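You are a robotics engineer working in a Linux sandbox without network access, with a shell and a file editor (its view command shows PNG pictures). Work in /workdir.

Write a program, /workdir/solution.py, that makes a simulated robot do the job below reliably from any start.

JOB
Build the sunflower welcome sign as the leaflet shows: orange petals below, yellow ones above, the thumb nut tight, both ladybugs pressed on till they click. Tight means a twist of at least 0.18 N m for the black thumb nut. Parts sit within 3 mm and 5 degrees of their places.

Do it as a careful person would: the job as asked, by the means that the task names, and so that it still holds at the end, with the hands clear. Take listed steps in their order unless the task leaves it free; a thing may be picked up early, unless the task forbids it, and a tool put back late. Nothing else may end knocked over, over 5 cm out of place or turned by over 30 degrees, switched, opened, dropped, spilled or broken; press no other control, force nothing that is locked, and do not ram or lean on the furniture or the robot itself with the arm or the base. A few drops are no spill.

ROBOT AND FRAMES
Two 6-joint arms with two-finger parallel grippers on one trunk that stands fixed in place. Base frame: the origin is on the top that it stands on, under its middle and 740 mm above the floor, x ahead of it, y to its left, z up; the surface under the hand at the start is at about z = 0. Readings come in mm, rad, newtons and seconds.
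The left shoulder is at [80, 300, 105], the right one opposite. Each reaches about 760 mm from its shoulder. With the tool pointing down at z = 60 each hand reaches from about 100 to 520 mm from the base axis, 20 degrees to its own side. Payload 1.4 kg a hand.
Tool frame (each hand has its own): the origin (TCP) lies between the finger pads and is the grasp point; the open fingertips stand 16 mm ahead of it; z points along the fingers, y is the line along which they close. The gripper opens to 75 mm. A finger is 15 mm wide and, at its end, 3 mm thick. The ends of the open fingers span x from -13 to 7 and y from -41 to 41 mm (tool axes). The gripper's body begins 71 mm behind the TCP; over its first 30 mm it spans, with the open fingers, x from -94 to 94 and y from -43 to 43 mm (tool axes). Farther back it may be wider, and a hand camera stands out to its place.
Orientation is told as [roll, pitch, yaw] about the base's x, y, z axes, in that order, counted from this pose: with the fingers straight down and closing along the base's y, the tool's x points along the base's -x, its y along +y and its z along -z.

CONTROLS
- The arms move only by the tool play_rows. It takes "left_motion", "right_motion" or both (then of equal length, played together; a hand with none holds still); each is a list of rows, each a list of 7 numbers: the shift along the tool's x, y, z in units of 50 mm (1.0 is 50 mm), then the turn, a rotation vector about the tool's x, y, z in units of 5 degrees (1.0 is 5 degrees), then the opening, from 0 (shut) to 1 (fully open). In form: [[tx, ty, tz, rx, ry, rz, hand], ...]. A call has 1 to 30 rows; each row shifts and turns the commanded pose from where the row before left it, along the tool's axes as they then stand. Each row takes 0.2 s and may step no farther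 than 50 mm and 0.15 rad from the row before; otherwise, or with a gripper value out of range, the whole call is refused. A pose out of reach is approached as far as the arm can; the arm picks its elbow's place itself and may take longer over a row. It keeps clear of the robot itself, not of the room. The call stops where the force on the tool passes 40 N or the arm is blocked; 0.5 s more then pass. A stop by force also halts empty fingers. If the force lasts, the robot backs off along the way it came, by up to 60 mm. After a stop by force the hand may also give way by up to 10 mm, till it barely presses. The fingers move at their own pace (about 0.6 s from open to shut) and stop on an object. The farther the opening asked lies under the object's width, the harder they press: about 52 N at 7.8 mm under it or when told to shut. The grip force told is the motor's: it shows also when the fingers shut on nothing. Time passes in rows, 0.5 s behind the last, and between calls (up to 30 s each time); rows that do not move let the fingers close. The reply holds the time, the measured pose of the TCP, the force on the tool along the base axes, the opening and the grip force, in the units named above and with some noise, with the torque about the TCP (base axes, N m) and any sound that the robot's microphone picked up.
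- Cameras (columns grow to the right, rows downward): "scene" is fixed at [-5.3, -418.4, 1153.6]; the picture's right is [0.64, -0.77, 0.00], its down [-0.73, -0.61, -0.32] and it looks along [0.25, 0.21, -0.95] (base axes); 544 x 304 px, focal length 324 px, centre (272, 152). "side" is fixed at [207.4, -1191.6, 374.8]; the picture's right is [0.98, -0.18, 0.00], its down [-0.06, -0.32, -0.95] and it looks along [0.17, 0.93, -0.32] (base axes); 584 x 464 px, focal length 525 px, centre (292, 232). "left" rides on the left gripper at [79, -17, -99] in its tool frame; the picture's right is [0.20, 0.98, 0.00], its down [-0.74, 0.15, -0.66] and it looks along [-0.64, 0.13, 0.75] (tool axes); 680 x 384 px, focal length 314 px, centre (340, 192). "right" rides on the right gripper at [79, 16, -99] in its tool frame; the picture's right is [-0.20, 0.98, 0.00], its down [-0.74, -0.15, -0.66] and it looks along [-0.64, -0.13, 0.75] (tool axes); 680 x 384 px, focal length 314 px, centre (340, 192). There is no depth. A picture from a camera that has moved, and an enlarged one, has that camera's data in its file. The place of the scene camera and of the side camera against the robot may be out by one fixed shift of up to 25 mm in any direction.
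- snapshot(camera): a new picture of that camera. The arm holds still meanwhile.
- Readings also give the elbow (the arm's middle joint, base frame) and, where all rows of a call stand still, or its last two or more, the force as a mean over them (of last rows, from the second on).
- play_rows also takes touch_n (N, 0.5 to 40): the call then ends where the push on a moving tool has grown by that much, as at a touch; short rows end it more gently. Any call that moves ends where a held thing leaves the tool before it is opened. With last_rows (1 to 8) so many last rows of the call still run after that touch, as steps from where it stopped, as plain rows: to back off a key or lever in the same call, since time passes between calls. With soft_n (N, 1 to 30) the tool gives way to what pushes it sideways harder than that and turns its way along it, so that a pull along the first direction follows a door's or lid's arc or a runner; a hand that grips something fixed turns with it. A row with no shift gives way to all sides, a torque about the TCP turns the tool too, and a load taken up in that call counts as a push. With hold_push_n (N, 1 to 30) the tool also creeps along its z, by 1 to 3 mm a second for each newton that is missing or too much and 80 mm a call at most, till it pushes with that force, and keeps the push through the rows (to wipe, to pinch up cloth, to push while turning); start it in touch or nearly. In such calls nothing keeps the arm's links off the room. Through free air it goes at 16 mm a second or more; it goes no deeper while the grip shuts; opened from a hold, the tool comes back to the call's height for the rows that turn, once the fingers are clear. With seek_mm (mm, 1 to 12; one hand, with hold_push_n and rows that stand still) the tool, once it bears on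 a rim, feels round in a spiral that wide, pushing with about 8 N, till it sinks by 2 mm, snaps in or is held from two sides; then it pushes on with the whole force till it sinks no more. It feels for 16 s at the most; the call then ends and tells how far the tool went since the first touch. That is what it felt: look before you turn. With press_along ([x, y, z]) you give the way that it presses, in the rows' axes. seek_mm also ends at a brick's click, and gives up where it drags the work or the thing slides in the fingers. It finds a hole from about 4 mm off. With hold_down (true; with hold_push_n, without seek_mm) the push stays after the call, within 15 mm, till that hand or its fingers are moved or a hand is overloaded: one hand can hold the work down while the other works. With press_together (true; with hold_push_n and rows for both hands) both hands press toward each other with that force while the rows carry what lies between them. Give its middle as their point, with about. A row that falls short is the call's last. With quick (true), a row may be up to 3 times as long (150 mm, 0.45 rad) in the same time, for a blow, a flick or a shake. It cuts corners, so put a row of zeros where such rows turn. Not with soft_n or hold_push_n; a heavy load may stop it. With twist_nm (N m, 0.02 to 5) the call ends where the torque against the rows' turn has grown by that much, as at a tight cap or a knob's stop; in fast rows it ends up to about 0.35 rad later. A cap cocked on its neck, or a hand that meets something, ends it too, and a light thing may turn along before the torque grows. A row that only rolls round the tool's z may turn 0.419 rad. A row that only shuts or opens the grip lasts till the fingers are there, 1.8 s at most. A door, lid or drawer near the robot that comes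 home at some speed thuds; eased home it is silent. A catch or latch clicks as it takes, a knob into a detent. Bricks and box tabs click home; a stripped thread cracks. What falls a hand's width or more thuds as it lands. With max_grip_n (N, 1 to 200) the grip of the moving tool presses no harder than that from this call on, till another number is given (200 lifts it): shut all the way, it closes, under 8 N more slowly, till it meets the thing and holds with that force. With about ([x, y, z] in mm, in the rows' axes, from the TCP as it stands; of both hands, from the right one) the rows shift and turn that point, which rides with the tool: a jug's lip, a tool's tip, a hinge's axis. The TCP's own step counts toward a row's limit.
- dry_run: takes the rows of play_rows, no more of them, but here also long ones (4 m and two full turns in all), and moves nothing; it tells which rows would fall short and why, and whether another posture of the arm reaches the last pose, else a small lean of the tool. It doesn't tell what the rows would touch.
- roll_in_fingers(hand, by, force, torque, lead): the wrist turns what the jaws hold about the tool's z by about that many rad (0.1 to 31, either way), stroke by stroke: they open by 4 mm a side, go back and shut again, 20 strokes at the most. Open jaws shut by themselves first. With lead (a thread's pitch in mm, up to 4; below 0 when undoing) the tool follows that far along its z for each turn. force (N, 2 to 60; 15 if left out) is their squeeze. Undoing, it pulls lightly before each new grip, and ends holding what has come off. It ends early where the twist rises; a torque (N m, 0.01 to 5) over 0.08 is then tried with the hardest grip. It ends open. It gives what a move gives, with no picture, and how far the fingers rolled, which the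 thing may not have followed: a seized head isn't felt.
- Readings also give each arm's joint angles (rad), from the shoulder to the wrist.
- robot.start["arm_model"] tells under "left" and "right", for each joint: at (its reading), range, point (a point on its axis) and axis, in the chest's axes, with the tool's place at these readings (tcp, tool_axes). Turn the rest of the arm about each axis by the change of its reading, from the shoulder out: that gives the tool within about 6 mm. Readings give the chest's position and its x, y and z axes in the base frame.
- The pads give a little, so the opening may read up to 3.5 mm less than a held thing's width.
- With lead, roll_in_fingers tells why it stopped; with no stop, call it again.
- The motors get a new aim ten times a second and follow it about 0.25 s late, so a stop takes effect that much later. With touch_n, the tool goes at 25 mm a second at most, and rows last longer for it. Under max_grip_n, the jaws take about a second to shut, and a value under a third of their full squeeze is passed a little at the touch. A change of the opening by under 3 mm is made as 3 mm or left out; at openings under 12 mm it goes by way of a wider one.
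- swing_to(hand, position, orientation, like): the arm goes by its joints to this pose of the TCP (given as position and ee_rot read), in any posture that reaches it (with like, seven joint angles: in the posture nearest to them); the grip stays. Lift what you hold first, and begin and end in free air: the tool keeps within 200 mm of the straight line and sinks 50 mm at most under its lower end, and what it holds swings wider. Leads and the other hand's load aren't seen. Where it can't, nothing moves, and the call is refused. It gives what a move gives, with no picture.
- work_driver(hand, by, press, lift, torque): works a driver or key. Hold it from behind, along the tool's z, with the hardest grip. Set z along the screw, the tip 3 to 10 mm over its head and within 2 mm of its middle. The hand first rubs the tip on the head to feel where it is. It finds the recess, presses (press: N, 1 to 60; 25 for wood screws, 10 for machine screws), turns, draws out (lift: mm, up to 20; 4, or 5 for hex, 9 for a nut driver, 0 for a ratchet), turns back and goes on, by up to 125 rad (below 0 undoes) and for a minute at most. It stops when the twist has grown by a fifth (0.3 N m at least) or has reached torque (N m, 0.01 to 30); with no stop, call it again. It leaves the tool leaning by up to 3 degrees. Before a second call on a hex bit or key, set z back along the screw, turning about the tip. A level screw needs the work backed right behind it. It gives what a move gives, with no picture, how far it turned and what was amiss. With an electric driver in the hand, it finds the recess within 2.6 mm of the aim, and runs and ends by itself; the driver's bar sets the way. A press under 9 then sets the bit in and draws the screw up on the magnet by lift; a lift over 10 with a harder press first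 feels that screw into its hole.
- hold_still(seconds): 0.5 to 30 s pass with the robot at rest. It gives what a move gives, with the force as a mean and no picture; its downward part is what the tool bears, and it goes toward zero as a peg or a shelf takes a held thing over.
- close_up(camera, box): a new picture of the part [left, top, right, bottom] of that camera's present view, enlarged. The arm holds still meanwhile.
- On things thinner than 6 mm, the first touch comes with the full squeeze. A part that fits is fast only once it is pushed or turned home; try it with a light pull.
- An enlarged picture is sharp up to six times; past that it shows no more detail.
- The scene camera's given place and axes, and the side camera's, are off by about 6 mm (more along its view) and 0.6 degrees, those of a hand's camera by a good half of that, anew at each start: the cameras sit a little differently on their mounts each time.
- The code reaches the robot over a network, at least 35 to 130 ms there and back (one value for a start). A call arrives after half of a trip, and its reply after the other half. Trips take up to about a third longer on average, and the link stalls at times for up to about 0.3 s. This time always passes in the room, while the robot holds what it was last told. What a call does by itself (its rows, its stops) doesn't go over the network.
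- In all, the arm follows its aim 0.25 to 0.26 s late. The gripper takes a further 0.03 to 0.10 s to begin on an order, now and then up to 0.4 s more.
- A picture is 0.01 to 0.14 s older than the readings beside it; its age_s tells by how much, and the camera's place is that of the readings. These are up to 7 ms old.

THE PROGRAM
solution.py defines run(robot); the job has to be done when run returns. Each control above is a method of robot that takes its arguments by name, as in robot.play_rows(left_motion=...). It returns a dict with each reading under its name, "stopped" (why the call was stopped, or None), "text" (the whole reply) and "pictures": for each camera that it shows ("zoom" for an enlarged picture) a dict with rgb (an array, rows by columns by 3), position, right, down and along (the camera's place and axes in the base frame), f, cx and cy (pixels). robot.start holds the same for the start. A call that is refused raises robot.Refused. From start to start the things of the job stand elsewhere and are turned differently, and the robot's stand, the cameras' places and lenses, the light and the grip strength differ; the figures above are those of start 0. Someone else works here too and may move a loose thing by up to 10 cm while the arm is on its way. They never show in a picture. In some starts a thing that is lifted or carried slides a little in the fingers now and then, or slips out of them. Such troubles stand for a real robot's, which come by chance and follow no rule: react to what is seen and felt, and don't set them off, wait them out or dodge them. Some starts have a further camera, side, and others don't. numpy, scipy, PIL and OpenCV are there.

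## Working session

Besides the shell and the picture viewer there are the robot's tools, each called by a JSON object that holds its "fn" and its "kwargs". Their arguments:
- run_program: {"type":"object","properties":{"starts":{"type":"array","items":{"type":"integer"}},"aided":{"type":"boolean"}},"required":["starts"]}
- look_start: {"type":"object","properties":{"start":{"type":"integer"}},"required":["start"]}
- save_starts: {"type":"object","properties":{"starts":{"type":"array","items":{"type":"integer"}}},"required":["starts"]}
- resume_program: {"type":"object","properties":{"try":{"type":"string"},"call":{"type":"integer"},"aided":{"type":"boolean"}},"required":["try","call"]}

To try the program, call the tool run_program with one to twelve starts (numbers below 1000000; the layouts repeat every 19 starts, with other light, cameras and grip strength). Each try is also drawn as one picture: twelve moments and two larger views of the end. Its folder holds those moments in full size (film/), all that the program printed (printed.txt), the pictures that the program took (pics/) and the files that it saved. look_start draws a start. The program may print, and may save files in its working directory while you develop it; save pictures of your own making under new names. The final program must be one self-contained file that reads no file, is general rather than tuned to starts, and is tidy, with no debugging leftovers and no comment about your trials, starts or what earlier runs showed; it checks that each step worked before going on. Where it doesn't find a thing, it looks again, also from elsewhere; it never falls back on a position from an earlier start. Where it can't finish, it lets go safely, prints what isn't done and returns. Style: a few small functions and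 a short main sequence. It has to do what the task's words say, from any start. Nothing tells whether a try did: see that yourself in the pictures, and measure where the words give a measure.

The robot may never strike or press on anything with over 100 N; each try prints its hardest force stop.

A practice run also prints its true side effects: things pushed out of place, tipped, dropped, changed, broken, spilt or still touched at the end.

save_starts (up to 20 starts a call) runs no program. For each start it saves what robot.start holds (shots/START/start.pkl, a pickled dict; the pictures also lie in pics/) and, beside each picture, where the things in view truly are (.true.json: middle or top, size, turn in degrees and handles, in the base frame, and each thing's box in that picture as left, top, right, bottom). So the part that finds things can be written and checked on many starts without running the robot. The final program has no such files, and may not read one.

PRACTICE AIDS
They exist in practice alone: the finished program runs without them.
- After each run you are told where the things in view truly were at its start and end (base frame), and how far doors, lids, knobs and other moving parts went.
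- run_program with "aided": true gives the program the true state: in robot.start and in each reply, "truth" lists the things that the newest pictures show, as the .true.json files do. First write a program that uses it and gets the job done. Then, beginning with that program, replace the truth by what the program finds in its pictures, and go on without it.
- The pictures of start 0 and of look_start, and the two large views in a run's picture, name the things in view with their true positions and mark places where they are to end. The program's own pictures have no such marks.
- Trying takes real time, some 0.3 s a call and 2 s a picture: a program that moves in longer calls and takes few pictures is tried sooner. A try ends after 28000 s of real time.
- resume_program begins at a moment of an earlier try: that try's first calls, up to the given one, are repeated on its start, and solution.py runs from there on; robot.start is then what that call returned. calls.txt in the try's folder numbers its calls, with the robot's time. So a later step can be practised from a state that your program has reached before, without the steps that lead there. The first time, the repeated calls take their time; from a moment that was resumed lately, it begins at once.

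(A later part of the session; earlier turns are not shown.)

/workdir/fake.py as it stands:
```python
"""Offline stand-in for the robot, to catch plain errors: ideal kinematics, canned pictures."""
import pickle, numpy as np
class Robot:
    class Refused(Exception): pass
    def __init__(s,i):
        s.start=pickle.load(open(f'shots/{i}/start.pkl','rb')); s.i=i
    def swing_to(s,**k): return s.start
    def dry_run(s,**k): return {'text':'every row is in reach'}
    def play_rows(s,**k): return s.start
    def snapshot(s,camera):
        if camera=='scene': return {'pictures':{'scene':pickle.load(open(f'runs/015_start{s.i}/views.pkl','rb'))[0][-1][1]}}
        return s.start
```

```bash
cd /workdir; cat src/c_arm.py
```

```text
# ---------------------------------------------------------------- the arms

DOWN = pose(ry=pi)                                          # the tool, fingers down
ROW = np.array([50] * 3 + [pi / 36] * 3)                    # the units of a row
FRICTION = np.array([10, 22, -20, 17, 17, -16]) / 1000      # how far each joint may stick
FADE = np.linspace(1.4, 0.6, 8)                             # a shake that dies away


class Arm:
    """One arm. Postures are joint readings; calibration turns them into true poses."""

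    def __init__(self, robot, side):
        self.robot, self.side = robot, side
        model = {key: np.array(value) for key, value in robot.start['arm_model'][side].items()}
        chest = frame(robot.start['chest position'], robot.start['chest axes'])
        self.moving = np.ptp(model['range'], axis=1) > 0.1
        self.rest, self.limits = model['at'][self.moving], model['range'][self.moving].T
        self.pivots = carry(chest, model['point'][self.moving])
        axes = model['axis'][self.moving] @ chest[:3, :3].T
        self.axes = axes / norm(axes, axis=1)[:, None]
        upper, fore = np.diff(self.pivots[1:4], axis=0)
        self.limits[0, 2] = self.rest[2] - np.arccos(upper @ fore / norm(upper) / norm(fore)) + 0.28   # never straight
        self.screws = np.zeros((6, 4, 4))
        self.screws[:, :3, :3] = np.cross(np.eye(3), self.axes[:, None])
        self.screws[:, :3, 3] = np.cross(self.pivots, self.axes)
        self.home = chest @ frame(model['tcp'], model['tool_axes'])
        self.bias = np.zeros(12)        # what the six joints' readings lack, and the tool's shift and turn
        self.error = pose()             # what else the last picture showed amiss
        self.sag = np.zeros(6)          # the readings less the command, at rest
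        self.refused = []               # postures in which it would meet the robot
        self.opening, self.held, self.grip = 75, None, None     # grip: the held part in the tool's frame
        self.read(robot.start)
        picture = robot.start['pictures'][side]
        self.mount = inv(self.flange(self.q)) @ nominal_camera(picture)
        self.cast = table_colour(picture['rgb'])
        self.sight = View(picture, self.mount, self.cast)       # the camera in the tool's frame
        self.lookouts = self.high_postures()
        self.fresh = np.ones(len(self.lookouts))
        self.anchor()

    def links(self, q):
        turns = (q - self.rest)[..., None, None]
        joints = np.eye(4) + np.sin(turns) * self.screws + (1 - np.cos(turns)) * (self.screws @ self.screws)
        for k in range(1, 6):
            joints[..., k, :, :] = joints[..., k - 1, :, :] @ joints[..., k, :, :]
        return joints

    def flange(self, q):
        """The tool's pose as the robot reads it."""
        return self.links(q)[..., 5, :, :] @ self.home

    def tool(self, q, change=0):
        """The tool's true pose."""
        bias = self.bias + change
        return self.error @ self.flange(q + bias[..., :6]) @ pose(*bias[..., 6:].T)

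    def joints_for(self, T, seed):
        """The joint angles that bring the flange nearest to T, and whether they get it there."""
        q = seed + np.zeros(T.shape[:-2] + (6,))
        for _ in range(20):
            links = self.links(q)
            now, turned = links[..., 5, :, :] @ self.home, links[..., :3, :3]
            axes = (turned @ self.axes[..., None])[..., 0]
            levers = now[..., None, :3, 3] - (turned @ self.pivots[..., None])[..., 0] - links[..., :3, 3]
            J = np.concatenate([np.cross(axes, levers), 200 * axes], -1)
            swing = np.cross(now[..., :3, :3], T[..., :3, :3], axis=-2).sum(-1)
            miss = np.concatenate([(T - now)[..., :3, 3], 100 * swing], -1)
            if (np.abs(miss) < 0.01).all():
                break
            step = np.linalg.solve(J @ J.swapaxes(-1, -2) + 50 * np.eye(6), J @ miss[..., None])[..., 0]
            step /= np.maximum(1, 2 * np.abs(step).max(-1, keepdims=True))
            q = np.clip(q + step, self.limits[0] - 0.1, self.limits[1] + 0.1)
        return q, (norm(miss, axis=-1) < 0.5) & (np.abs((T - now)[..., :3, :3]).max((-1, -2)) < 0.1)

    def solve(self, T, seed=None, margin=0.07):
        """The posture that puts the tool at T, and whether there is one."""
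        if seed is None:
            x, y = np.moveaxis(T[..., :2, 3] - self.pivots[0, :2], -1, 0)
            seed = self.rest + np.arctan2(y, x)[..., None] * np.eye(6)[0] * self.axes[0, 2]
        q, ok = self.joints_for(inv(self.error) @ T @ inv(pose(*self.bias[6:])), seed + self.bias[:6])
        q = q - self.bias[:6]
        return q, ok & ((q > self.limits[0] + margin) & (q < self.limits[1] - margin)).all(-1)

    def high_postures(self):
        """Many postures from which the camera overlooks some of the table."""
        low, high = (-2.2, 210, 70, -0.5, -0.25, -1.8), (2.2, 520, 170, 0.3, 0.25, 1.8)
        bearing, radius, z, pitch, lean, roll = np.random.default_rng(0).uniform(low, high, (3000, 6)).T
        base = pose(*self.pivots[0, :2], rz=bearing)
        q, ok = self.solve(base @ pose(radius, 0, z, lean, pitch) @ pose(rz=roll) @ DOWN, margin=0.12)
        return q[ok & ((self.tool(q) @ self.mount)[:, 2, 3] > 170)]

    def sees(self, q, points):
        """Whether the camera would have each point in near and open sight from each posture."""
        local = carry(inv(self.tool(q)), points)
        pixels = self.sight.project(local)
        clear = (pixels[..., 1] < 150) | (np.abs(pixels[..., 0] - 340) > 265)
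        between = (np.abs(local[..., 1] - self.mount[1, 3]) < 0.16 * (local[..., 2] + 99)) & (pixels[..., 1] < 300)
        return self.sight.shows(pixels) & (clear | between) & (norm(local, axis=-1) < 400)

    def read(self, reply):
        turn = Rotation.from_euler('xyz', reply[self.side + '_ee_rot']).as_rotvec()
        seed = np.array(reply[self.side + '_joint angles'])[self.moving]
        self.width, self.reply = reply[self.side + '_width'], reply
        self.follow(pose(*reply[self.side + '_position'], *turn) @ DOWN, seed)

    def follow(self, flange, seed):
        self.q = self.joints_for(flange, seed)[0]
        if self.held:
            self.held.T = self.tool(self.q) @ self.grip

    def anchor(self):
        """Commands the posture that the arm is in, so that later rows start from a known pose."""
        self.command = np.clip(self.q, self.limits[0] + 0.02, self.limits[1] - 0.02)
        T = self.flange(self.command)
        turn = Rotation.from_matrix((T @ DOWN)[:3, :3]).as_euler('xyz')
        try:
            self.read(self.robot.swing_to(hand=self.side, position=T[:3, 3].tolist(), orientation=turn.tolist(),
                                          like=self.reply[self.side + '_joint angles']))
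        except self.robot.Refused:
            pass

    def rows(self, path):
        poses = self.flange(np.vstack([self.command, path]))
        steps = twist(inv(poses[:-1]) @ poses[1:]) / ROW
        return {self.side + '_motion': [[*row, self.opening / 75] for row in steps.tolist()]}

    def allowed(self, path):
        """Whether the robot would follow the path without meeting itself."""
        sparse = path[np.unique(np.linspace(0, len(path) - 1, 12).round().astype(int))]
        text = self.robot.dry_run(**self.rows(sparse))['text']
        if 'short' in text: print('    DRY', text, len(sparse), self.command, sparse[::3].round(2).tolist())
        return 'short' not in text

    def play(self, path):
        for first in range(0, len(path), 30):
            self.read(self.robot.play_rows(**self.rows(path[first:first + 30])))
            self.command = path[first:first + 30][-1]
            if self.reply['stopped'] or 'out of reach' in self.reply['text']:
                reason = self.reply['stopped'] or 'the arm fell short'
                self.anchor()
                raise Setback(reason)

    def line(self, start, end):
        """Postures from start to end, a row apart."""
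        probes = self.flange(np.linspace(start, end, 11))
        shift, turn = apart(probes[:-1], probes[1:])
        return np.linspace(start, end, int(10 * max(shift.max() / 35, turn.max() / 0.12)) + 2)[1:]

    def straight(self, T, stride):
        """Postures along the straight way of the tool to T, a stride apart."""
        start = self.tool(self.command + self.sag)
        shift, turn = apart(start, T)
        steps = np.linspace(0, twist(inv(start) @ T), int(max(shift / stride, turn / 0.03)) + 2)[1:]
        path, ok = self.solve(start @ pose(*steps.T), self.q, margin=0.03)
        if not ok.all():
            raise Setback('the way is out of reach')
        return path

    def shake_along(self, path, fade):
        """Follows the postures with a shake that keeps the joints from sticking, and lets that die away."""
        strength = np.r_[np.full(len(path) - 1, 1.1), fade]
        path = np.vstack([path[:-1], path[[-1] * len(fade)]])
        load = max(1, norm(self.tool(path[-1])[:2, 3] - self.pivots[0, :2]) / 370)
        shake = FRICTION * [1, load, load, 1, 1, 1] * (strength * (-1) ** np.arange(len(path))[::-1])[:, None]
        self.play(np.vstack([np.repeat(path + shake, 2, 0), path[-1:]]) - self.sag)

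    def glide(self, T, stride=6, fade=FADE):
        """Moves the tool straight to T."""
        self.shake_along(self.straight(T, stride), fade)

    def settle(self, T):
        """Glides to T in free air, and notes how far the joints sag there."""
        self.glide(T)
        self.sag = np.clip(0.4 * self.sag + 0.6 * (self.q - self.command), -0.02, 0.02)

    def press(self, force, path=None, **more):
        """Pushes straight down with the force, at rest or along the path; gives the reply's text."""
        rows = self.rows(np.array([self.command] * 15) if path is None else path)
        self.read(self.robot.play_rows(**rows, hold_push_n=force, press_along=list(-self.tool(self.q)[2, :3]), **more))
        text = self.reply['text']
        print('    PRESS', force, more, self.reply['time'], self.reply[self.side + '_force'], self.reply['stopped'], text[text.find('chest axes'):][-400:].replace('\n', ' | '))
        self.anchor()
        return text

    def set_opening(self, opening):
        if min(opening, 75) != self.opening:
            self.opening = min(opening, 75)
            self.play(np.array([self.command] * 3))

    def view(self):
        picture = self.robot.snapshot(camera=self.side)['pictures'][self.side]
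        self.error = pose()
        self.follow(nominal_camera(picture) @ inv(self.mount), self.q)
        return View(picture, self.tool(self.q) @ self.sight.T, self.cast)

    def gripper(self):
        return Thing(Kind('gripper', 'black', fingers(self.width) + gripper_body(self.width)), self.tool(self.q))

    def body(self):
        """The whole arm, generously, as something that blocks the sight."""
        joints = carry(self.links(self.q + self.bias[:6]), self.pivots[:, None])
        cube = np.column_stack(grid(*[(-48, 48)] * 3))
        centres, radii = self.spheres(self.q, self.width)
        hand = centres[:, None] + cube * (radii[:, None, None] + 15) / 55
        pieces = [joints[1:3] + cube, joints[2:4] + cube, np.vstack([joints[3:] + cube, hand])]
        return Thing(Kind('arm', None, [Solid(None, piece.reshape(-1, 3)) for piece in pieces], None), pose())

    def find_fingers(self):
        """Measures where the camera sits against the open fingers; tells whether they were seen well."""
        view, gripper = self.view(), self.gripper()
        fit(view, [gripper], [], [Slack(gripper.T, (4, 4, 4, 0.004, 0.004, 0.004), [gripper])], (18, 9, 4, 2, 2))
        if gripper.support > 0.7:
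            self.sight.T = inv(gripper.T) @ view.T
        return gripper.support > 0.7

    def spheres(self, q, opening):
        """Centres and radii of spheres that cover the hand, its camera, the wrist and the load."""
        z, across, face, side = grid([15.6, 12, 8, 3, -3, -11, -22, -35], np.linspace(0, 1, 5), (0, 1), (1, -1))
        far, thick = (np.interp(z, [-35, -10.7, 15.6], row) for row in ([-51, -28, -4], [18, 7.4, 2.8]))
        tips = np.c_[7 + (far - 7) * across, side * (opening / 2 + face * thick * (1 - 0.7 * across)), z, 0 * z]
        x, y = grid([-88, -60, -30, 0], np.array([-1, -0.5, 0, 0.5, 1]) * (opening / 2 + 22))
        body = np.c_[x, y, np.where(np.abs(y) > opening / 2, -54, -76), np.full(len(x), 18)]
        balls = np.vstack([tips, body, (88, self.mount[1, 3], -112, 27), (40, 8, -116, 18), (-44, 0, -120, 40)])
        if self.held:
            underside = carry(self.grip, footprint(self.held.kind))
            balls = np.vstack([balls, np.c_[underside, np.zeros(len(underside))]])
        wrist = carry(self.links(q + self.bias[:6])[..., 4, :, :] @ self.home, np.array([[-112, 0, -163]]))
        return np.concatenate([carry(self.tool(q), balls[:, :3]), wrist], -2), np.r_[balls[:, 3], 52]

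    def room(self, q, opening, things):
        """How far the hand stays from the table and the things in these postures, up to 30 mm."""
        centres, radii = self.spheres(q, opening)
        return (np.minimum(clearance(centres, things, radii + 30), centres[..., 2]) - radii).min(-1)
```

```bash
cd /workdir; cat src/d_bench.py
```

```text
# ---------------------------------------------------------------- what is on the table

SEATED = (0.3, 0.3, 0.15, 0.003, 0.003, 0.015)      # spreads: a part on its pegs,
DOUBTFUL = (3, 3, 4, 0.1, 0.1, 0.1)                 # a part that may have missed them,
HELD = (3, 1, 1.5, 0.02, 0.05, 0.05)                # a part in the fingers,
RESTING = (0.4, 0.4, 0.03, 2e-4, 2e-4, 0.002)       # the board since the last picture,
CALIBRATED = (0.7, 0.7, 0.7, 0.003, 0.003, 0.003)   # a hand against its calibration,
BIAS = np.array([0.025] * 6 + [1] * 3 + [0.005] * 3)    # an arm that is not calibrated yet
SPOTS = CELLS[5::10, 5::10].reshape(-1, 3)


class Bench:
    """The two arms and what is known of the things around them."""

    def __init__(self, robot):
        self.robot = robot
        self.arms = [Arm(robot, 'right'), Arm(robot, 'left')]
        self.fixed = [Thing(TRUNK, pose())]
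        self.board, self.placed, self.loose = None, [], []
        self.extent = np.array([arm.pivots[0, :2] for arm in self.arms])
        self.scene_error, self.dice = pose(), np.random.default_rng(0)
        self.unseen = np.ones(len(SPOTS))           # how much each spot is worth a look
        self.doubt = np.diag(np.r_[BIAS, BIAS, 0, 0, 0] ** 2)   # of both biases and the board's x, y and turn

    def sign(self):
        return [self.board] + self.placed if self.board else []

    def things(self, without=None):
        return [thing for thing in self.fixed + self.sign() + self.loose if thing is not without]

    def on_table(self, points):
        """Whether the points lie among the arms' bases and all that has been seen on the table."""
        sides = ConvexHull(self.extent).equations
        return (points[:, :2] @ sides[:, :2].T + sides[:, 2] < 0).all(1)

    def route(self, arm, goal):
        """A free path to the posture, no higher than it has to be; None if there is none."""
        ends, tall = np.array([arm.command, goal]), self.fixed + self.sign() + [Thing(CLUTTER, pose())]
        least = min(arm.room(ends, arm.width, self.things()).min(), 15)
        for rise in (0, 0.06, 0.12, 0.2, 0.3, 0.45):
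            up, over = ends - rise * np.eye(6)[1]
            legs = [arm.line(arm.command, up), arm.line(up, over), arm.line(over, goal)]
            high = len(legs[1]) == 1 or arm.room(np.linspace(up, over, 4 * len(legs[1])), arm.width, tall).min() > 18
            if high and arm.room(np.vstack(legs), arm.width, self.things()).min() > least - 3:
                return np.vstack([np.vstack([leg, leg[-1:]]) for leg in legs] if rise else legs[1])

    def go(self, arm, goal, then=None):
        """Moves the arm to a posture, unless that or the one to follow cannot be reached."""
        for other in self.arms:
            if other is not arm:
                self.park(other)
        path = self.route(arm, goal - arm.sag)
        if path is None or not arm.allowed(path if then is None else np.vstack([path, then])):
            return False
        arm.play(np.vstack([path, path[-1:]]))
        return True

    def park(self, arm, bearing=1.1):
        """Swings the arm out to its own side."""
        base = pose(*arm.pivots[0, :2], rz=np.sign(arm.pivots[0, 1]) * bearing)
        goal = arm.solve(base @ pose(270, 0, 135) @ DOWN)[0]
        if np.abs(arm.command - goal).max() > 0.1:
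            path = self.route(arm, goal)
            if path is None:
                raise Setback(f'the {arm.side} arm has no free way')
            arm.play(path)

    def overlook(self, arms, points, worth=1):
        """Moves one of the arms to a fresh place from which it sees many of the points; gives that arm."""
        choices = []
        for arm in arms:
            gain = (arm.sees(arm.lookouts, points) * worth).sum(1) * arm.fresh
            gain *= 1 - 0.1 * np.abs(arm.lookouts - arm.q).max(1)
            choices += [(gain[k], arm, k) for k in np.argsort(-gain)[:60]]
        for _, arm, k in sorted(choices, key=lambda choice: -choice[0]):
            q, arm.fresh[k] = arm.lookouts[k], 0.2
            if arm.room(q, arm.width, self.things()) > 25 and self.go(arm, q):
                arm.fresh = np.minimum(arm.fresh, 0.2 + norm((arm.lookouts - q) * [0.4, 1, 1, 1, 2, 0.6], axis=1))
                return arm
        raise Setback('there is no place to look from')

    def look(self, arm, checking=None):
        """Takes a picture and corrects the poses of the hand and of all things that it shows.
        Tells whether the board was seen where it is thought to be."""
        view, gripper = arm.view(), arm.gripper()
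        held = [arm.held] if arm.held else []
        blockers = [gripper] + self.fixed + [other.body() for other in self.arms if other is not arm]
        known, effect = self.sign() + held, self.effect(arm)
        before, shared = [thing.T for thing in known], effect @ self.doubt @ effect.T
        slacks = [Slack(gripper.T, CALIBRATED, [view, gripper] + held), slack_of(self.board, RESTING, self.placed)]
        slacks += [slack_of(thing, HELD) for thing in held]
        slacks += [slack_of(thing, DOUBTFUL if thing is checking else SEATED, thing.riders) for thing in self.placed]
        fit(view, known, blockers, slacks, (45, 30, 20, 12, 6) if shared.max() > 40 else (12, 6), shared)
        shown = view.open_cells(blockers + known)
        found = find_parts(view, shown, blockers + known, self.loose)
        slacks += [slack_of(thing, FLAT) for thing in found]
        left = fit(view, known + found, blockers, slacks, (8, 4, 2, 2), shared)
        if self.board.edges < 100 or self.board.support > 0.5:
            self.learn(effect, shared + block_diag(*[slack.covariance for slack in slacks[:2]]),
                       np.r_[slacks[0].used, slacks[1].used], left[:12, :12])
        else:
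            for thing, T in zip(self.sign(), before):
                thing.T = T
        arm.error = gripper.T @ inv(arm.tool(arm.q))
        if held:
            arm.grip = inv(gripper.T) @ arm.held.T
        self.remember([thing for thing in found if thing.support > 0.6], shown)
        return self.board.support > 0.5

    def effect(self, arm):
        """How the slacks of the hand and the board follow from the values that are in doubt."""
        effect, first = np.zeros((12, 27)), 12 * self.arms.index(arm)
        effect[:6, first:first + 12] = twist(inv(arm.tool(arm.q)) @ arm.tool(arm.q, 1e-4 * np.eye(12))).T / 1e-4
        effect[[6, 7, 11], [24, 25, 26]] = 1
        return effect

    def learn(self, effect, expected, used, left):
        """Carries what a picture told about the two slacks over to the arms' calibration."""
        self.doubt[24:, 24:] += np.diag(np.square(RESTING)[[0, 1, 5]])
        gain = self.doubt @ effect.T @ inv(expected)
        self.doubt += np.diag(np.r_[BIAS, BIAS, 0, 0, 0] / 60) ** 2 - gain @ (expected - left) @ gain.T
        for arm, change in zip(self.arms, (gain @ used)[:24].reshape(2, 12)):
            arm.bias += change

    def remember(self, found, shown):
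        """Replaces the loose things in the shown cells by those found there."""
        self.loose = found + [thing for thing in self.loose if share_shown(thing, shown) < 0.8
                              and all(apart(thing.T, other.T)[0] > 22 for other in found)]
        self.extent = np.vstack([self.extent] + [thing.T[:2, 3] for thing in found + self.sign()[:1] + self.fixed])
        self.unseen[cv2.erode(shown.view(np.uint8), np.ones((15, 15)))[5::10, 5::10].ravel() > 0] = 0

    def survey(self, bearing=1.1, board_lost=False):
        """Maps the table with the scene camera, the arms swung out of the way."""
        for arm in self.arms:
            self.park(arm, bearing)
        picture = sharp_scene(self.robot)
        view = View(picture, self.scene_error @ nominal_camera(picture), table_colour(picture['rgb']))
        arms = [arm.body() for arm in self.arms]
        if board_lost:
            self.find_board(view, arms)
        aim = Slack(self.board.T, (20, 20, 20, 0.01, 0.01, 0.03), [view])
        fit(view, self.sign(), arms, [aim], (24, 12, 6, 3, 2))
        if self.board.support < 0.5:
            raise BoardLost('the board is not where it was')
        self.scene_error, leaflet = view.T @ inv(nominal_camera(picture)), find_leaflet(view)
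        if leaflet is not None:
            self.fixed[1:] = [Thing(LEAFLET, leaflet)]
        blockers = arms + self.fixed + self.sign()
        shown = view.open_cells(blockers)
        found = find_parts(view, shown, blockers, self.loose)
        fit(view, found, blockers, [slack_of(thing, FLAT) for thing in found], (2, 2))
        self.remember([thing for thing in found if thing.support > 0.6], shown)

    def find_board(self, view, blockers):
        """Finds the board wherever it lies, either way round, and moves the sign there."""
        rough = find(view, BOARD, view.open_cells(blockers), least=0.25)
        if not rough:
            raise BoardLost('the board is not in sight')
        boards = [Thing(BOARD, rough[0].T @ pose(rz=turn)) for turn in (0, pi)]
        for board in boards:
            fit(view, [board], blockers, [slack_of(board, (20, 20, 15, 0.01, 0.01, 0.1))], (30, 15, 8, 4, 2))
        x, y, _, _, _, turn = twist(max(boards, key=lambda board: board.support).T)
        self.board = self.board or boards[0]
        motion = pose(x, y, rz=turn) @ inv(self.board.T)
        for thing in self.sign():
            thing.T = motion @ thing.T
        self.doubt = block_diag(self.doubt[:24, :24], np.diag([18, 18, 0.03]) ** 2)

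    def calibrate(self, arm, views):
        """Measures the board from several places, and with it the errors of the arm's readings."""
        marks = np.vstack([BOARD.solids[0].corners[::8]] + [solid.centre for solid in BOARD.solids[1:]])
        for _ in range(3 * views):
            self.overlook([arm], carry(self.board.T, marks))
            views -= self.look(arm)
            if not views:
                return
        raise Setback(f'the {arm.side} camera does not get the board measured')

    def search(self, kind):
        """Looks for a part of the kind: with the scene camera, then with the hands' cameras."""
        self.loose = [thing for thing in self.loose if thing.kind is not kind]
        for bearing in (0.1, 1.1, 1.9):
            self.survey(bearing)
            if any(thing.kind is kind for thing in self.loose):
                return
        for _ in range(10):
            worth = (self.unseen + 0.02) * self.on_table(SPOTS)
            arm = self.overlook(self.arms, SPOTS, worth * (clearance(SPOTS + [0, 0, 4], self.things(), 20) > 5))
            self.unseen[arm.sees(arm.q, SPOTS)] *= 0.3
            self.look(arm)
            if any(thing.kind is kind for thing in self.loose):
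                return
        raise Setback(f'no {kind.name} is in sight')
```

```bash
cd /workdir; cat src/e_job.py src/f_do.py
```

```text
# ---------------------------------------------------------------- choosing a way

# The leaflet's steps: the parts, what carries them, and their places on that.
STEPS = [(ORANGE, BOARD, FLOWER @ SIXTHS @ pose(69.85, 0, 16)),
         (STAR, BOARD, [POST @ pose(z=27)]),
         (YELLOW, STAR, SIXTHS @ pose(65.1, 0, 5.9)),
         (DISC, BOARD, [FLOWER @ pose(z=44)]),
         (NUT, BOARD, [FLOWER @ pose(z=66)]),
         (LEAF, BOARD, [at @ pose(0.2, 0, 16) for at in TALL_PEGS]),
         (BUG, BOARD, [pose(*at[:2, 3], 27.5) for at in TALL_PEGS])]
Place = namedtuple('Place', 'carrier offset')
# A way ends at a place on the sign or, without one, at a goal on the table. With opening 0 it is a drag.
Way = namedtuple('Way', 'cost arm part grip opening goal place')
TIP = DOWN @ pose(-1.5, 0, -15.6)   # the tool, its fingertips at the origin
BACK = pose(z=-45)                  # from a grasp to the pose from which the hand looks at it
SPARE = 11                          # how much wider than a part the fingers open
HEADINGS = np.arange(12) * pi / 6


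def open_places(bench, kind, carried_by, offsets):
    """The places of a step that are still empty, in all the turns that the part allows."""
    carrier = next(thing for thing in bench.sign() if thing.kind is carried_by)
    taken = [thing.T for thing in bench.placed if thing.kind is kind]
    turns = symmetries(kind)[::6 if len(kind.turns) == 1 else 1]
    return [Place(carrier, offset @ turn) for offset in offsets for turn in turns
            if all(apart(carrier.T @ offset, T)[0] > 20 for T in taken)]


def grasps(kind):
    """The tool's poses, in the part's frame, in which it can hold the part."""
    heading, tilt = grid([0, pi] if kind in BLADES else HEADINGS,
                         [-0.4, -0.28, -0.15, 0, 0.2, 0.4, 0.55, 0.68])
    _, x, z = kind.grip
    return pose(x, 0, z + 4.5 * np.abs(np.sin(tilt)), rz=heading) @ pose(ry=-tilt) @ TIP


def touches(kind):
    """The tool's poses, in the part's frame, in which the shut fingertips bear on its top."""
    heading, tilt, lean = grid(HEADINGS, [-0.3, 0, 0.35, 0.7], [-0.8, -0.4, 0, 0.4, 0.8])
    top = max(solid.corners[:, 2].max() for solid in kind.solids)
    return pose(z=top + 5.5 * np.abs(tilt) + 2.8 * np.abs(lean), rz=heading) @ pose(rx=lean, ry=-tilt) @ TIP


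def rate(arm, tools, opening, things, rise=None):
    """What it costs to bring the tool to each pose, along its axis or from so high above;
    inf where that cannot be done."""
    cost = np.full(tools.shape[:-2], np.inf)
    fine = norm(tools[..., :2, 3] - arm.pivots[0, :2], axis=-1) < 760
    ends = [pose(z=4) @ tools[fine], tools[fine] @ BACK if rise is None else pose(z=rise) @ tools[fine]]
    q, ok = arm.solve(np.array(ends))
    ok &= q[..., 2] > arm.limits[0, 2] + 0.28
    for refused in arm.refused:
        ok &= np.abs(q[0] - refused).max(1) > 0.1
    fine[fine] = ok = ok.all(0) & (np.abs(q[0] - q[1]).max(1) < 0.8)
    if fine.any():
        q, tools = q[:, ok], tools[fine]
        room = arm.room(np.linspace(*q, 3), opening, things).min(0)
        margin = np.minimum(q - arm.limits[0], arm.limits[1] - q).min((0, 2))
        radius = norm((tools @ pose(z=-100))[:, :2, 3] - arm.pivots[0, :2], axis=1)
        cost[fine] = np.where(room < 2.5, np.inf, 8 * (1 + tools[:, 2, 2]) + 0.3 * (5.5 - room).clip(0)
                              + 5 * (0.3 - margin).clip(0) + (200 - radius).clip(0) / 20 + radius / 1000)
    return cost


def free_of(things, kind, poses):
    """How far a part at each of the poses would stay from the things, up to 20 mm."""
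    return clearance(carry(poses, footprint(kind) + [0, 0, 4]), things, 20).min(-1)


def stops(bench, kind):
    """Some free poses on the table where a part can be put down, most of them between the arms."""
    x, y, turn = bench.dice.uniform((100, -700, -pi), (560, 400, pi), (1500, 3)).T
    poses = pose(x, y, rz=turn)
    poses = poses[bench.on_table(poses[:, :3, 3])]
    poses = poses[free_of(bench.things(), kind, poses) > 14]
    order = np.argsort(np.abs(poses[:, 1, 3]))
    return poses[np.r_[order[:70], bench.dice.permutation(order[70:])[:50]]]


def ways(bench, kind, places):
    """The ways to bring a part of the kind to one of the places, or nearer to it; the cheapest first."""
    grips, opening, things = grasps(kind), kind.grip[0] + SPARE, bench.things()
    parts = [part for part in bench.loose if part.kind is kind]
    takes = {(arm, part): rate(arm, part.T @ grips, opening, bench.things(part))
             for arm in bench.arms for part in parts}

    def choices(costs, goals, places):
        totals = {key: take + costs[key[0]] for key, take in takes.items()}
        return [Way(total[p, g], *key, grips[g], opening, goals[p], places[p])
                for key, total in totals.items() for p, g in np.argwhere(total < np.inf)]

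    goals = np.array([place.carrier.T @ place.offset for place in places])
    seats = {arm: 2 * rate(arm, goals[:, None] @ grips, opening - 5, things, kind.entry + 16) for arm in bench.arms}
    found, rest = choices(seats, goals, places), {arm: seat.min(0) for arm, seat in seats.items()}
    if not any(way.cost < 4 for way in found):
        goals = stops(bench, kind)
        puts = {arm: rate(arm, goals[:, None] @ grips, opening, things) for arm in bench.arms}
        for _ in range(2):
            onward = 2 + np.min([(puts[arm] + rest[arm]).min(1) for arm in bench.arms], 0)[:, None]
            rest = {arm: np.minimum(rest[arm], (puts[arm] + onward).min(0)) for arm in bench.arms}
        found += choices({arm: put + onward for arm, put in puts.items()}, goals, [None] * len(goals))
    found = found or [way for part in parts for way in drags(bench, part, rest)]
    return sorted(found, key=lambda way: way.cost)


def drags(bench, part, rest):
    """The ways to drag a part that cannot be grasped; rest tells each arm's further cost for each grasp."""
    kind, things = part.kind, bench.things(part)
    heading, length = grid(np.arange(24) * pi / 12, [50, 90, 130, 170, 210])
    shifts = np.array([length * np.cos(heading), length * np.sin(heading)])
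    track = pose(*(shifts[..., None] * np.linspace(0.2, 1, 9))) @ part.T
    free = free_of(things, kind, track)
    goals = track[(free.min(1) > 3) & (free[:, -1] > 10) & bench.on_table(track[:, -1, :3, 3]), -1]
    onward = np.min([(rate(arm, goals[:, None] @ grasps(kind), kind.grip[0] + SPARE, things) + rest[arm]).min(1)
                     for arm in bench.arms], 0) + apart(part.T, goals)[0] / 50
    for arm in bench.arms:
        nearer = 30 + np.abs(norm(goals[:, :2, 3] - arm.pivots[0, :2], axis=1) - 330) / 10
        take = rate(arm, part.T @ touches(kind), 0, things)
        best = np.argsort(take)[:16]
        grips = touches(kind)[best]
        total = take[best] + rate(arm, goals[:, None] @ grips, 0, things) + np.minimum(onward, nearer)[:, None]
        yield from (Way(total[p, g], arm, part, grips[g], 0, goals[p], None) for p, g in np.argwhere(total < np.inf))
# ---------------------------------------------------------------- handling the parts

def reach(bench, arm, before, tool):
    """Brings the tool to the pose before, if it can go on from there to the other."""
    (first, second), ok = arm.solve(np.array([before, tool]), margin=0.04)
    if not ok.all():
        raise Setback('the pose is out of reach')
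    if not bench.go(arm, first, second):
        arm.refused.append(second)
        raise Setback('the robot is in its own way')


def approach(bench, way):
    """Brings the hand before the part; gives the part as it is seen from there."""
    arm, kind, tool = way.arm, way.part.kind, way.part.T @ way.grip
    arm.set_opening(way.opening)
    reach(bench, arm, tool @ BACK, tool)
    arm.settle(tool @ BACK)
    bench.look(arm)
    if way.part in bench.loose:
        bench.loose.remove(way.part)
    for part in bench.loose:
        if part.kind is kind:
            shift, turn = apart(way.part.T, part.T @ symmetries(kind))
            if shift.min() < 12 and turn.min() < 0.15:
                part.T = part.T @ symmetries(kind)[turn.argmin()]
                return part
    raise Setback(f'the {kind.name} is not where it was')


def drag(bench, way):
    """Draws a part over the table under the shut fingertips."""
    arm, part = way.arm, approach(bench, way)
    arm.glide(pose(z=3) @ part.T @ way.grip)
    arm.press(4)
    arm.press(4, arm.straight(way.goal @ inv(part.T) @ arm.tool(arm.command + arm.sag), 8) - arm.sag)
    arm.glide(pose(z=10) @ arm.tool(arm.q), 8, FADE[-3:])
    arm.settle(arm.tool(arm.q) @ BACK)
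    part.T = way.goal
    bench.look(arm)


def pick(bench, way):
    """Takes a part and lifts it."""
    arm, part = way.arm, approach(bench, way)
    tool = part.T @ way.grip
    arm.settle(pose(z=4) @ tool)
    arm.settle(tool)
    arm.grip = inv(arm.tool(arm.q)) @ part.T
    arm.grip[1, 3] = inv(way.grip)[1, 3]
    arm.set_opening(0)
    bench.loose.remove(part)
    arm.held = part
    if abs(arm.width + 1.5 - part.kind.grip[0]) > 3.5:
        let_go(arm)
        raise Setback(f'the fingers did not get the {part.kind.name} squarely')
    arm.glide(tool @ BACK, 12, FADE[-2:])


def let_go(arm):
    """Opens the fingers a little and draws them off."""
    arm.held = None
    arm.set_opening(arm.width + 9)
    arm.glide(arm.tool(arm.q) @ BACK, 8, FADE[-3:])


def look_at_load(bench, arm):
    """Measures the part in the fingers; tells whether the board was seen as well."""
    board_seen = bench.look(arm)
    if arm.held.support < 0.5:
        raise Setback(f'the {arm.held.kind.name} does not show in the fingers')
    return board_seen


def put_down(bench, arm, goal):
    """Lays the held part on the table."""
    part = arm.held
    reach(bench, arm, goal @ inv(arm.grip) @ BACK, goal @ inv(arm.grip))
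    arm.settle(goal @ inv(arm.grip) @ BACK)
    look_at_load(bench, arm)
    if free_of(bench.things(), part.kind, goal) < 4:
        raise Setback('something lies where the part was to go')
    arm.glide(pose(z=-1) @ goal @ inv(arm.grip))
    let_go(arm)
    part.T = goal
    bench.loose.append(part)


def line_up(bench, arm, place):
    """Brings the held part right above its pegs."""
    part, entry = arm.held, arm.held.kind.entry
    for attempt, height in enumerate([entry + 15] + [entry + 4] * 3):
        arm.settle(place.carrier.T @ place.offset @ pose(z=height) @ inv(arm.grip))
        if not look_at_load(bench, arm):
            raise BoardLost('the board is not where it was')
        x, y, z, rx, ry, rz = twist(inv(place.carrier.T @ place.offset) @ part.T)
        print('    miss', np.round([x, y, z - height, 57 * rx, 57 * ry, 57 * rz], 2), 'grip', tw(arm.grip), (arm.sag * 1000).round(), round(part.support, 2))
        if attempt and np.hypot(x, y) < 1.2 and np.hypot(rx, ry) < 0.02:
            return


def lower(arm, goal):
    """Lowers the held part over its pegs, circling if it meets their tips; tells whether it is down."""
    part, entry = arm.held, arm.held.kind.entry
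    phase = np.arange(12) * 1.15
    circles = pose(*((1.5 + phase / 5) * [np.cos(phase), np.sin(phase)]), rz=0.02 * np.sin(phase * 1.7))

    def stuck(level):
        print('    down', level, tw(inv(goal) @ part.T), arm.reply[arm.side + '_force'])
        return (inv(goal) @ part.T)[2, 3] > max(level, 0) + 3.5

    for level in sorted({entry - 6.5, max(entry - 17, -2), -2}, reverse=True):
        arm.glide(goal @ pose(z=level) @ inv(arm.grip), 2.5, FADE[-4:])
        if stuck(level):
            print('    CIRCLE')
            arm.shake_along(arm.solve(goal @ pose(z=level - 1) @ np.r_[circles, [pose()]] @ inv(arm.grip), arm.q)[0], FADE[-2:])
            if stuck(level):
                return False
    return True


def screw_on(bench, arm, goal):
    part = arm.held
    arm.glide(goal @ pose(z=7) @ inv(arm.grip), 2.5, FADE[-4:])
    print('    down', tw(inv(goal) @ part.T), arm.reply[arm.side + '_force'])
    for _ in range(6):
        reply = arm.robot.roll_in_fingers(hand=arm.side, by=25, force=15, torque=0.3, lead=1.0)
        arm.read(reply)
        print('    ROLL', reply['time'], tw(inv(goal) @ part.T), reply['text'][:900].replace('\n', ' | '))
        if reply['stopped']:
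            break
    arm.opening, arm.width = arm.width, arm.width - 9
    arm.anchor()


def click_on(bench, arm, goal):
    part = arm.held
    arm.glide(goal @ pose(z=1) @ inv(arm.grip), 2.5, FADE[-4:])
    print('    down', tw(inv(goal) @ part.T), arm.reply[arm.side + '_force'], arm.reply['text'][-200:])
    for force in (12, 20, 30):
        text = arm.press(force, seek_mm=3)
        print('    down', tw(inv(goal) @ part.T), arm.reply[arm.side + '_force'])
        if 'click' in text:
            break


def seat(bench, arm, place):
    """Lowers the held part over its pegs, and checks that it sits there."""
    part = arm.held
    goal = place.carrier.T @ place.offset
    reach(bench, arm, goal @ pose(z=part.kind.entry + 18) @ inv(arm.grip), goal @ inv(arm.grip))
    for _ in range(3):
        line_up(bench, arm, place)
        goal = place.carrier.T @ place.offset
        if part.kind is NUT:
            screw_on(bench, arm, goal)
            break
        if part.kind is BUG:
            click_on(bench, arm, goal)
            break
        if lower(arm, goal):
            break
    else:
        arm.glide(goal @ pose(z=part.kind.entry + 16) @ inv(arm.grip))
        raise Setback(f'the {part.kind.name} does not go down')
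    let_go(arm)
    part.T = goal
    bench.placed.append(part)
    place.carrier.riders.append(part)
    bench.look(arm, checking=part)
    print('    sits', tw(inv(place.carrier.T @ place.offset) @ part.T), round(part.support, 2))


def set_aside(bench, arm):
    """Puts what the hand holds on the nearest free spot."""
    goals = stops(bench, arm.held.kind)
    cost = rate(arm, goals @ inv(arm.grip), arm.width + 9, bench.things())
    put_down(bench, arm, goals[cost.argmin()])


def advance(bench, kind, places):
    """Brings one part to its place, or nearer to it."""
    options = ways(bench, kind, places)
    if not options:
        return bench.search(kind)
    way = options[0]
    print(f'{kind.name} {way.arm.side} cost {way.cost:.1f}', tw(way.part.T)[[0, 1, 5]], 'seat' if way.place else 'ferry' if way.opening else 'drag', tw(way.goal)[[0, 1, 5]], 'tilt', round(np.arccos(-way.grip[2, 2]), 2), max(a.reply['time'] for a in bench.arms))
    if not way.opening:
        return drag(bench, way)
    pick(bench, way)
    if way.place:
        seat(bench, way.arm, way.place)
    else:
        put_down(bench, way.arm, way.goal)


def recover(bench):
    for arm in bench.arms:
        if arm.held and arm.width < arm.held.kind.grip[0] - 8:
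            arm.held = None
        if arm.held:
            set_aside(bench, arm)
```

```bash
cd /workdir; cat src/dbg.py src/e_test.py; cat mk.sh lg.sh show.py ds.py; ls runs | tail -20
```

```text
# ---- development only
import time, pickle
np.set_printoptions(precision=2, suppress=True, linewidth=200)
_n = [0]
def draw(view, things, scene, name):
    im = view.rgb[..., ::-1].astype(np.uint8).copy()
    for t in things:
        o = outline(view, t, scene)
        for p in o[1]: cv2.circle(im, tuple(int(x) for x in p + .5), 0, (255, 255, 0) if t.support > .6 else (255, 0, 255), -1)
    cv2.imwrite(name, im[::-1, ::-1])
def tw(T): return (twist(T) * [1, 1, 1, 57.3, 57.3, 57.3]).round(1)
_fit = fit
def fit(view, things, blockers, slacks, reaches, shared=0):
    r = _fit(view, things, blockers, slacks, reaches, shared)
    if reaches[-1] < 5 and (len(reaches) != 3):
        _n[0] += 1
        draw(view, things, things + blockers, f'f{_n[0]:03d}.jpg')
        print(f'   fit{_n[0]}', *[(s.used * [1, 1, 1, 57.3, 57.3, 57.3]).round(1) for s in slacks[:1]], ' '.join(f'{t.kind.name[:2]}{t.support:.2f}/{t.edges:.0f}' for t in things if t.edges))
    return r

import builtins
_log = open('log.txt', 'w')
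def print(*a):
    builtins.print(*a, file=_log, flush=True)


class Counted:
    def __init__(self, robot, n=0): self._r, self._n = robot, n
    def __getattr__(self, name):
        value = getattr(self._r, name)
        if name in ('start', 'Refused'): return value
        def call(**kw):
            self._n += 1
            return value(**kw)
        return call
class _P(pickle.Pickler):
    def persistent_id(self, o):
        if isinstance(o, Counted): return 'ROBOT'
        if isinstance(o, type) and globals().get(o.__name__) is o: return o.__name__
        if isinstance(o, Kind):
            for k, v in globals().items():
                if v is o: return k
def checkpoint(bench):
    for arm in bench.arms:
        arm.reply = {k: v for k, v in arm.reply.items() if k != 'pictures'}
    _P(open(f'ck{bench.robot._n}.pkl', 'wb')).dump((bench, bench.robot._scene))
    print('== checkpoint', bench.robot._n)
def restore(robot, path):
    counted = Counted(robot, int(path.split('ck')[-1][:-4]))
    class U(pickle.Unpickler):
        def persistent_load(self, pid): return counted if pid == 'ROBOT' else globals()[pid]
    bench, counted._scene = U(open(path, 'rb')).load()
    robot.start.setdefault('pictures', {})['scene'] = counted._scene
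    return bench
def begin(robot):
    if RESUME: return restore(robot, RESUME)
    counted = Counted(robot); counted._scene = robot.start['pictures']['scene']
    bench = Bench(counted)
    for arm in bench.arms: arm.find_fingers()
    bench.survey(board_lost=True)
    for arm in bench.arms: bench.calibrate(arm, 4)
    bench.survey(0.1)
    print([sum(t.kind is k for t in bench.loose) for k in PARTS], tw(bench.board.T), time.process_time())
    return bench

def snap(robot, arm, tag):
    ims = []
    for cam in ('scene', 'side', arm.side):
        try: ims.append(robot._r.snapshot(camera=cam)['pictures'][cam]['rgb'][..., ::-1]); robot._n += 1
        except Exception: pass
    h = max(i.shape[0] for i in ims)
    cv2.imwrite(f's{tag}.jpg', np.hstack([np.pad(i, ((0, h - len(i)), (0, 0), (0, 0))) for i in ims]))
_read = Arm.read
def read(self, reply):
    _read(self, reply)
    if reply.get('stopped') or 'out of reach' in reply.get('text', ''):
        print('    STOP', reply['time'], reply['stopped'], 'tool', tw(self.tool(self.q)), 'q', self.q.round(2), 'F', reply[self.side + '_force'], reply['text'][-260:].replace('\n', ' | '))
        if 'force' in str(reply['stopped']) or 'blocked' in str(reply['stopped']): snap(self.robot, self, int(reply['time']))
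Arm.read = read
RESUME = None
def run(robot):
    bench = begin(robot)
    lost = False
    for step in STEPS:
        fails = moves = 0
        if not any(t.kind is step[1] for t in bench.sign()): continue
        while fails < 4 and moves < 3 + 2.5 * len(step[2]) and (places := open_places(bench, *step)) and max(a.reply['time'] for a in bench.arms) < 1900:
            try:
                checkpoint(bench); moves += 1
                if lost:
                    bench.survey(board_lost=True); bench.calibrate(bench.arms[0], 1); lost = False
                recover(bench)
                advance(bench, step[0], places)
            except Setback as e:
                print('SETBACK', e); fails += 1; lost = isinstance(e, BoardLost)
    checkpoint(bench)
    for arm in bench.arms: bench.park(arm)
    print(time.process_time())
#!/bin/bash
cd /workdir
for f in a_shapes b_vision c_arm d_bench e_job f_do; do cat src/$f.py; echo; echo; done > solution.py
cat "$@" >> solution.py
python -c "import ast;ast.parse(open('solution.py').read())"
#!/bin/bash
grep -v -e '^   fit' -e checkpoint -e '^chest' -e 'joints allow a turn.*\]$' $1/log.txt | uniq | sed -E 's/time: [0-9.]+ \| right_position.*(elbow: [^|]*\|)//; s/the commanded pose is now the measured one//; s/chest axes: \[\[[^|]*\]\]//; s/chest position: [^|]*\|//; s/ +/ /g' | cut -c1-${2:-200}
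import sys,cv2,numpy as np; from mont import mont
ims=[];L=[]
run=sys.argv[1]; cols=int(sys.argv[2]); sc=float(sys.argv[3])
for a in sys.argv[4:]:
    s,n=a.split('/'); ims.append(cv2.imread(f'runs/{run}_start{s}/f{int(n):03d}.jpg')); L.append(a)
mont(ims,cols,'tmp/m.png',sc,L)
from ld import *
import glob, json, cv2
def pictures(run):
    """(call number, side, picture) of all hand pictures"""
    calls=[l.split() for l in open(run+'/calls.txt')]
    snaps=[int(c[0]) for c in calls if c[3]=='snapshot']
    pics=[f for f in glob.glob(run+'/pics/*.json') if f.endswith(('right.json','left.json','scene.json','side.json')) and '/000_' not in f]
    pics.sort(key=lambda f:int(os.path.basename(f).split('_')[0]))
    assert len(pics)==len(snaps),(len(pics),len(snaps))
    for c,f in zip(snaps,pics):
        if f.endswith(('right.json','left.json')): yield c,int(f.endswith('left.json')),f
def load(f):
    p=json.load(open(f)); p['rgb']=cv2.imread(f[:-4]+'png')[...,::-1].copy(); return p
def cks(run): return sorted(int(s.split('ck')[-1][:-4]) for s in glob.glob(run+'/ck*.pkl'))
class Fake:
    def __init__(s,p,side): s.p,s.side=p,side
    def snapshot(s,camera): return {'pictures':{camera:s.p}}
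def lasts(g,run):
    """bench at each checkpoint, with the arm and the picture taken right before it"""
    P={c:(a,f) for c,a,f in pictures(run)}
    for c in cks(run):
        if c in P:
            b=ck(g,f'{run}/ck{c}.pkl'); arm=b.arms[P[c][0]]
            if arm.held: continue
            arm.robot=Fake(load(P[c][1]),arm.side)
            yield c,b,arm
def firsts(g,run):
    """bench at each checkpoint, with the arm set for the first hand picture after it"""
    P=list(pictures(run)); C=cks(run)
    for c,nxt in zip(C,C[1:]+[10**6]):
        k=[p for p in P if c<p[0]<=nxt]
        if not k: continue
        b=ck(g,f'{run}/ck{c}.pkl')
        if any(a.held for a in b.arms): continue
        p=load(k[0][2]); arm=b.arms[k[0][1]]; arm.robot=Fake(p,arm.side); arm.width=56
        arm.q=arm.solve(g['nominal_camera'](p)@np.linalg.inv(arm.mount))[0]
        yield c,b,arm
019_start5
020_start2
021_start1
021_start12
021_start3
021_start6
021_start7
021_start9
022_start12
022_start3
022_start6
022_start9
023_start9
024_start9
025_start12
025_start2
025_start3
025_start6
025_start7
025_start9
```

```bash
cd /workdir; ls runs/025_start12 | grep -v -e '^f[0-9]' -e '^ck' | head -20; ls runs/025_start12/film; cat src/e_x1.py; cat t9.py; cat ld.py; ls shots | head -50
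```

```text
calls.txt
film
film.png
log.txt
pics
printed.txt
solution.py
00_0s.png
01_38s.png
02_100s.png
03_151s.png
04_257s.png
05_365s.png
06_574s.png
07_796s.png
08_986s.png
09_1196s.png
10_1478s.png
11_1708s.png
RESUME = None
def run(robot):
    bench = begin(robot)
    x, y = bench.board.T[:2, 3]
    cases = {(338, -228): ('left', (575, 218)), (288, -210): ('right', (510, 36)), (330, -120): ('right', (530, -150)), (280, -270): None}
    case = cases[min(cases, key=lambda c: np.hypot(c[0] - x, c[1] - y))]
    print('leaflet', tw(bench.fixed[1].T), [a.bias for a in bench.arms])
    if case is None:
        arm = bench.arms[0]; rng = np.random.default_rng(1); out = []
        bench.go(arm, arm.solve(pose(330, -300, 130) @ DOWN)[0])
        for k in range(260):
            b, z, tilt, roll, lean = rng.uniform((-0.5, 10, -0.5, -1.9, -0.01), (1.6, 110, 0.3, 1.9, 0.01))
            radii = np.arange(270, 89, -10)
            base = pose(*arm.pivots[0, :2], rz=b)
            if k % 2: T = base @ pose(radii, 0, z) @ pose(rz=roll) @ pose(ry=-tilt) @ DOWN
            else: T = base @ pose(radii, 0, z) @ pose(ry=-tilt) @ pose(rz=roll) @ DOWN
            q, ok = arm.solve(T, margin=0.03)
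            n = len(ok) if ok.all() else ok.argmin()
            if n < 3: continue
            path = np.vstack([np.linspace(arm.command, q[0], 5)[1:-1], q[:n]])
            text = robot.dry_run(**arm.rows(path))['text']
            out.append((b, z, tilt, roll, radii[:n], path, text))
            if k < 12: print(np.round([b, z, tilt, roll], 2), n, text[:600])
        pickle.dump(out, open('sweep.pkl', 'wb'))
        return checkpoint(bench)
    places = open_places(bench, *STEPS[0])
    part = min((p for p in bench.loose if p.kind is ORANGE), key=lambda p: norm(p.T[:2, 3] - case[1]))
    for p in bench.loose[:]:
        if p.kind is ORANGE and p is not part: p.kind = YELLOW
    checkpoint(bench)
    for _ in range(2):
        try:
            way = [w for w in ways(bench, ORANGE, places) if w.arm.side == case[0] and norm(w.part.T[:2, 3] - case[1]) < 40][0]
            q = way.arm.solve(way.part.T @ way.grip)[0]
            print(way.cost, tw(way.part.T), tw(way.grip), q, way.arm.limits, way.arm.room(q, way.opening, bench.fixed))
            pick(bench, way)
            print('picked')
            break
        except Setback as e:
            print('SETBACK', e)
            snap(bench.robot, way.arm, 'x%d' % _)
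import sys,time
for f in ('a_shapes','b_vision','c_arm','d_bench','e_job'): exec(open(f'src/{f}.py').read())
import fake,json,pickle
np.set_printoptions(precision=1,suppress=True,linewidth=200)
K={'blue sign board':BOARD,'orange petal':ORANGE,'yellow petal':YELLOW,'star plate':STAR,'brown seed disc':DISC,'green wooden leaf':LEAF}
def world(i):
    r=fake.Robot(i); b=Bench(r)
    for t in json.load(open(f'shots/{i}/pics/000_scene.true.json'))['things']:
        k=K[t['name']]; th=Thing(k,pose(*t['centre'][:2],rz=np.radians(t['yaw']-90*(k is STAR))))
        if k is BOARD: b.board=th
        else: b.loose.append(th)
    p=r.start['pictures']['scene']; v=View(p,nominal_camera(p),table_colour(p['rgb'])); L=find_leaflet(v)
    if L is not None: b.fixed.append(Thing(LEAFLET,L))
    b.extent=np.vstack([b.extent]+[t.T[:2,3] for t in b.things()])
    return b
if __name__=='__main__':
  for i in map(int,sys.argv[1:]):
    b=world(i); out=[]; t0=time.time()
    for kind,by,offs in STEPS:
        if by is STAR and not any(t.kind is STAR for t in b.placed): b.placed.append(Thing(STAR,b.board.T@POST@pose(z=27)))
        for n in range(25):
            pl=open_places(b,kind,by,offs)
            if not pl or not any(t.kind is kind for t in b.loose): break
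            w=ways(b,kind,pl)
            if not w:
                out.append(f'!!{kind.name[:2]}'+str([(twist(t.T)[[0,1,5]]*[1,1,57.3]).round().astype(int).tolist() for t in b.loose if t.kind is kind])); 
                b.loose=[t for t in b.loose if t.kind is not kind]; break
            w=w[0]; w.part.T=w.goal
            out.append(f"{kind.name[0] if w.place else '>' if w.opening else '~'}{w.arm.side[0].upper()}{w.cost:.0f}")
            if w.place: b.loose.remove(w.part); b.placed.append(w.part)
    print(i,f'{time.time()-t0:.0f}s',' '.join(out),flush=True)
import runpy, types, os, pickle, numpy as np
def world(sol):
    cwd=os.getcwd(); os.chdir('/workdir/tmp')
    g={}; exec(compile(open(os.path.join(cwd,sol)).read(),sol,'exec'),g); os.chdir(cwd)
    import builtins; g['print']=builtins.print
    return g
class R: start={}
def ck(g,path): return g['restore'](R(),path)
0
1
10
11
12
13
14
15
16
17
18
2
3
4
5
6
7
8
9
```

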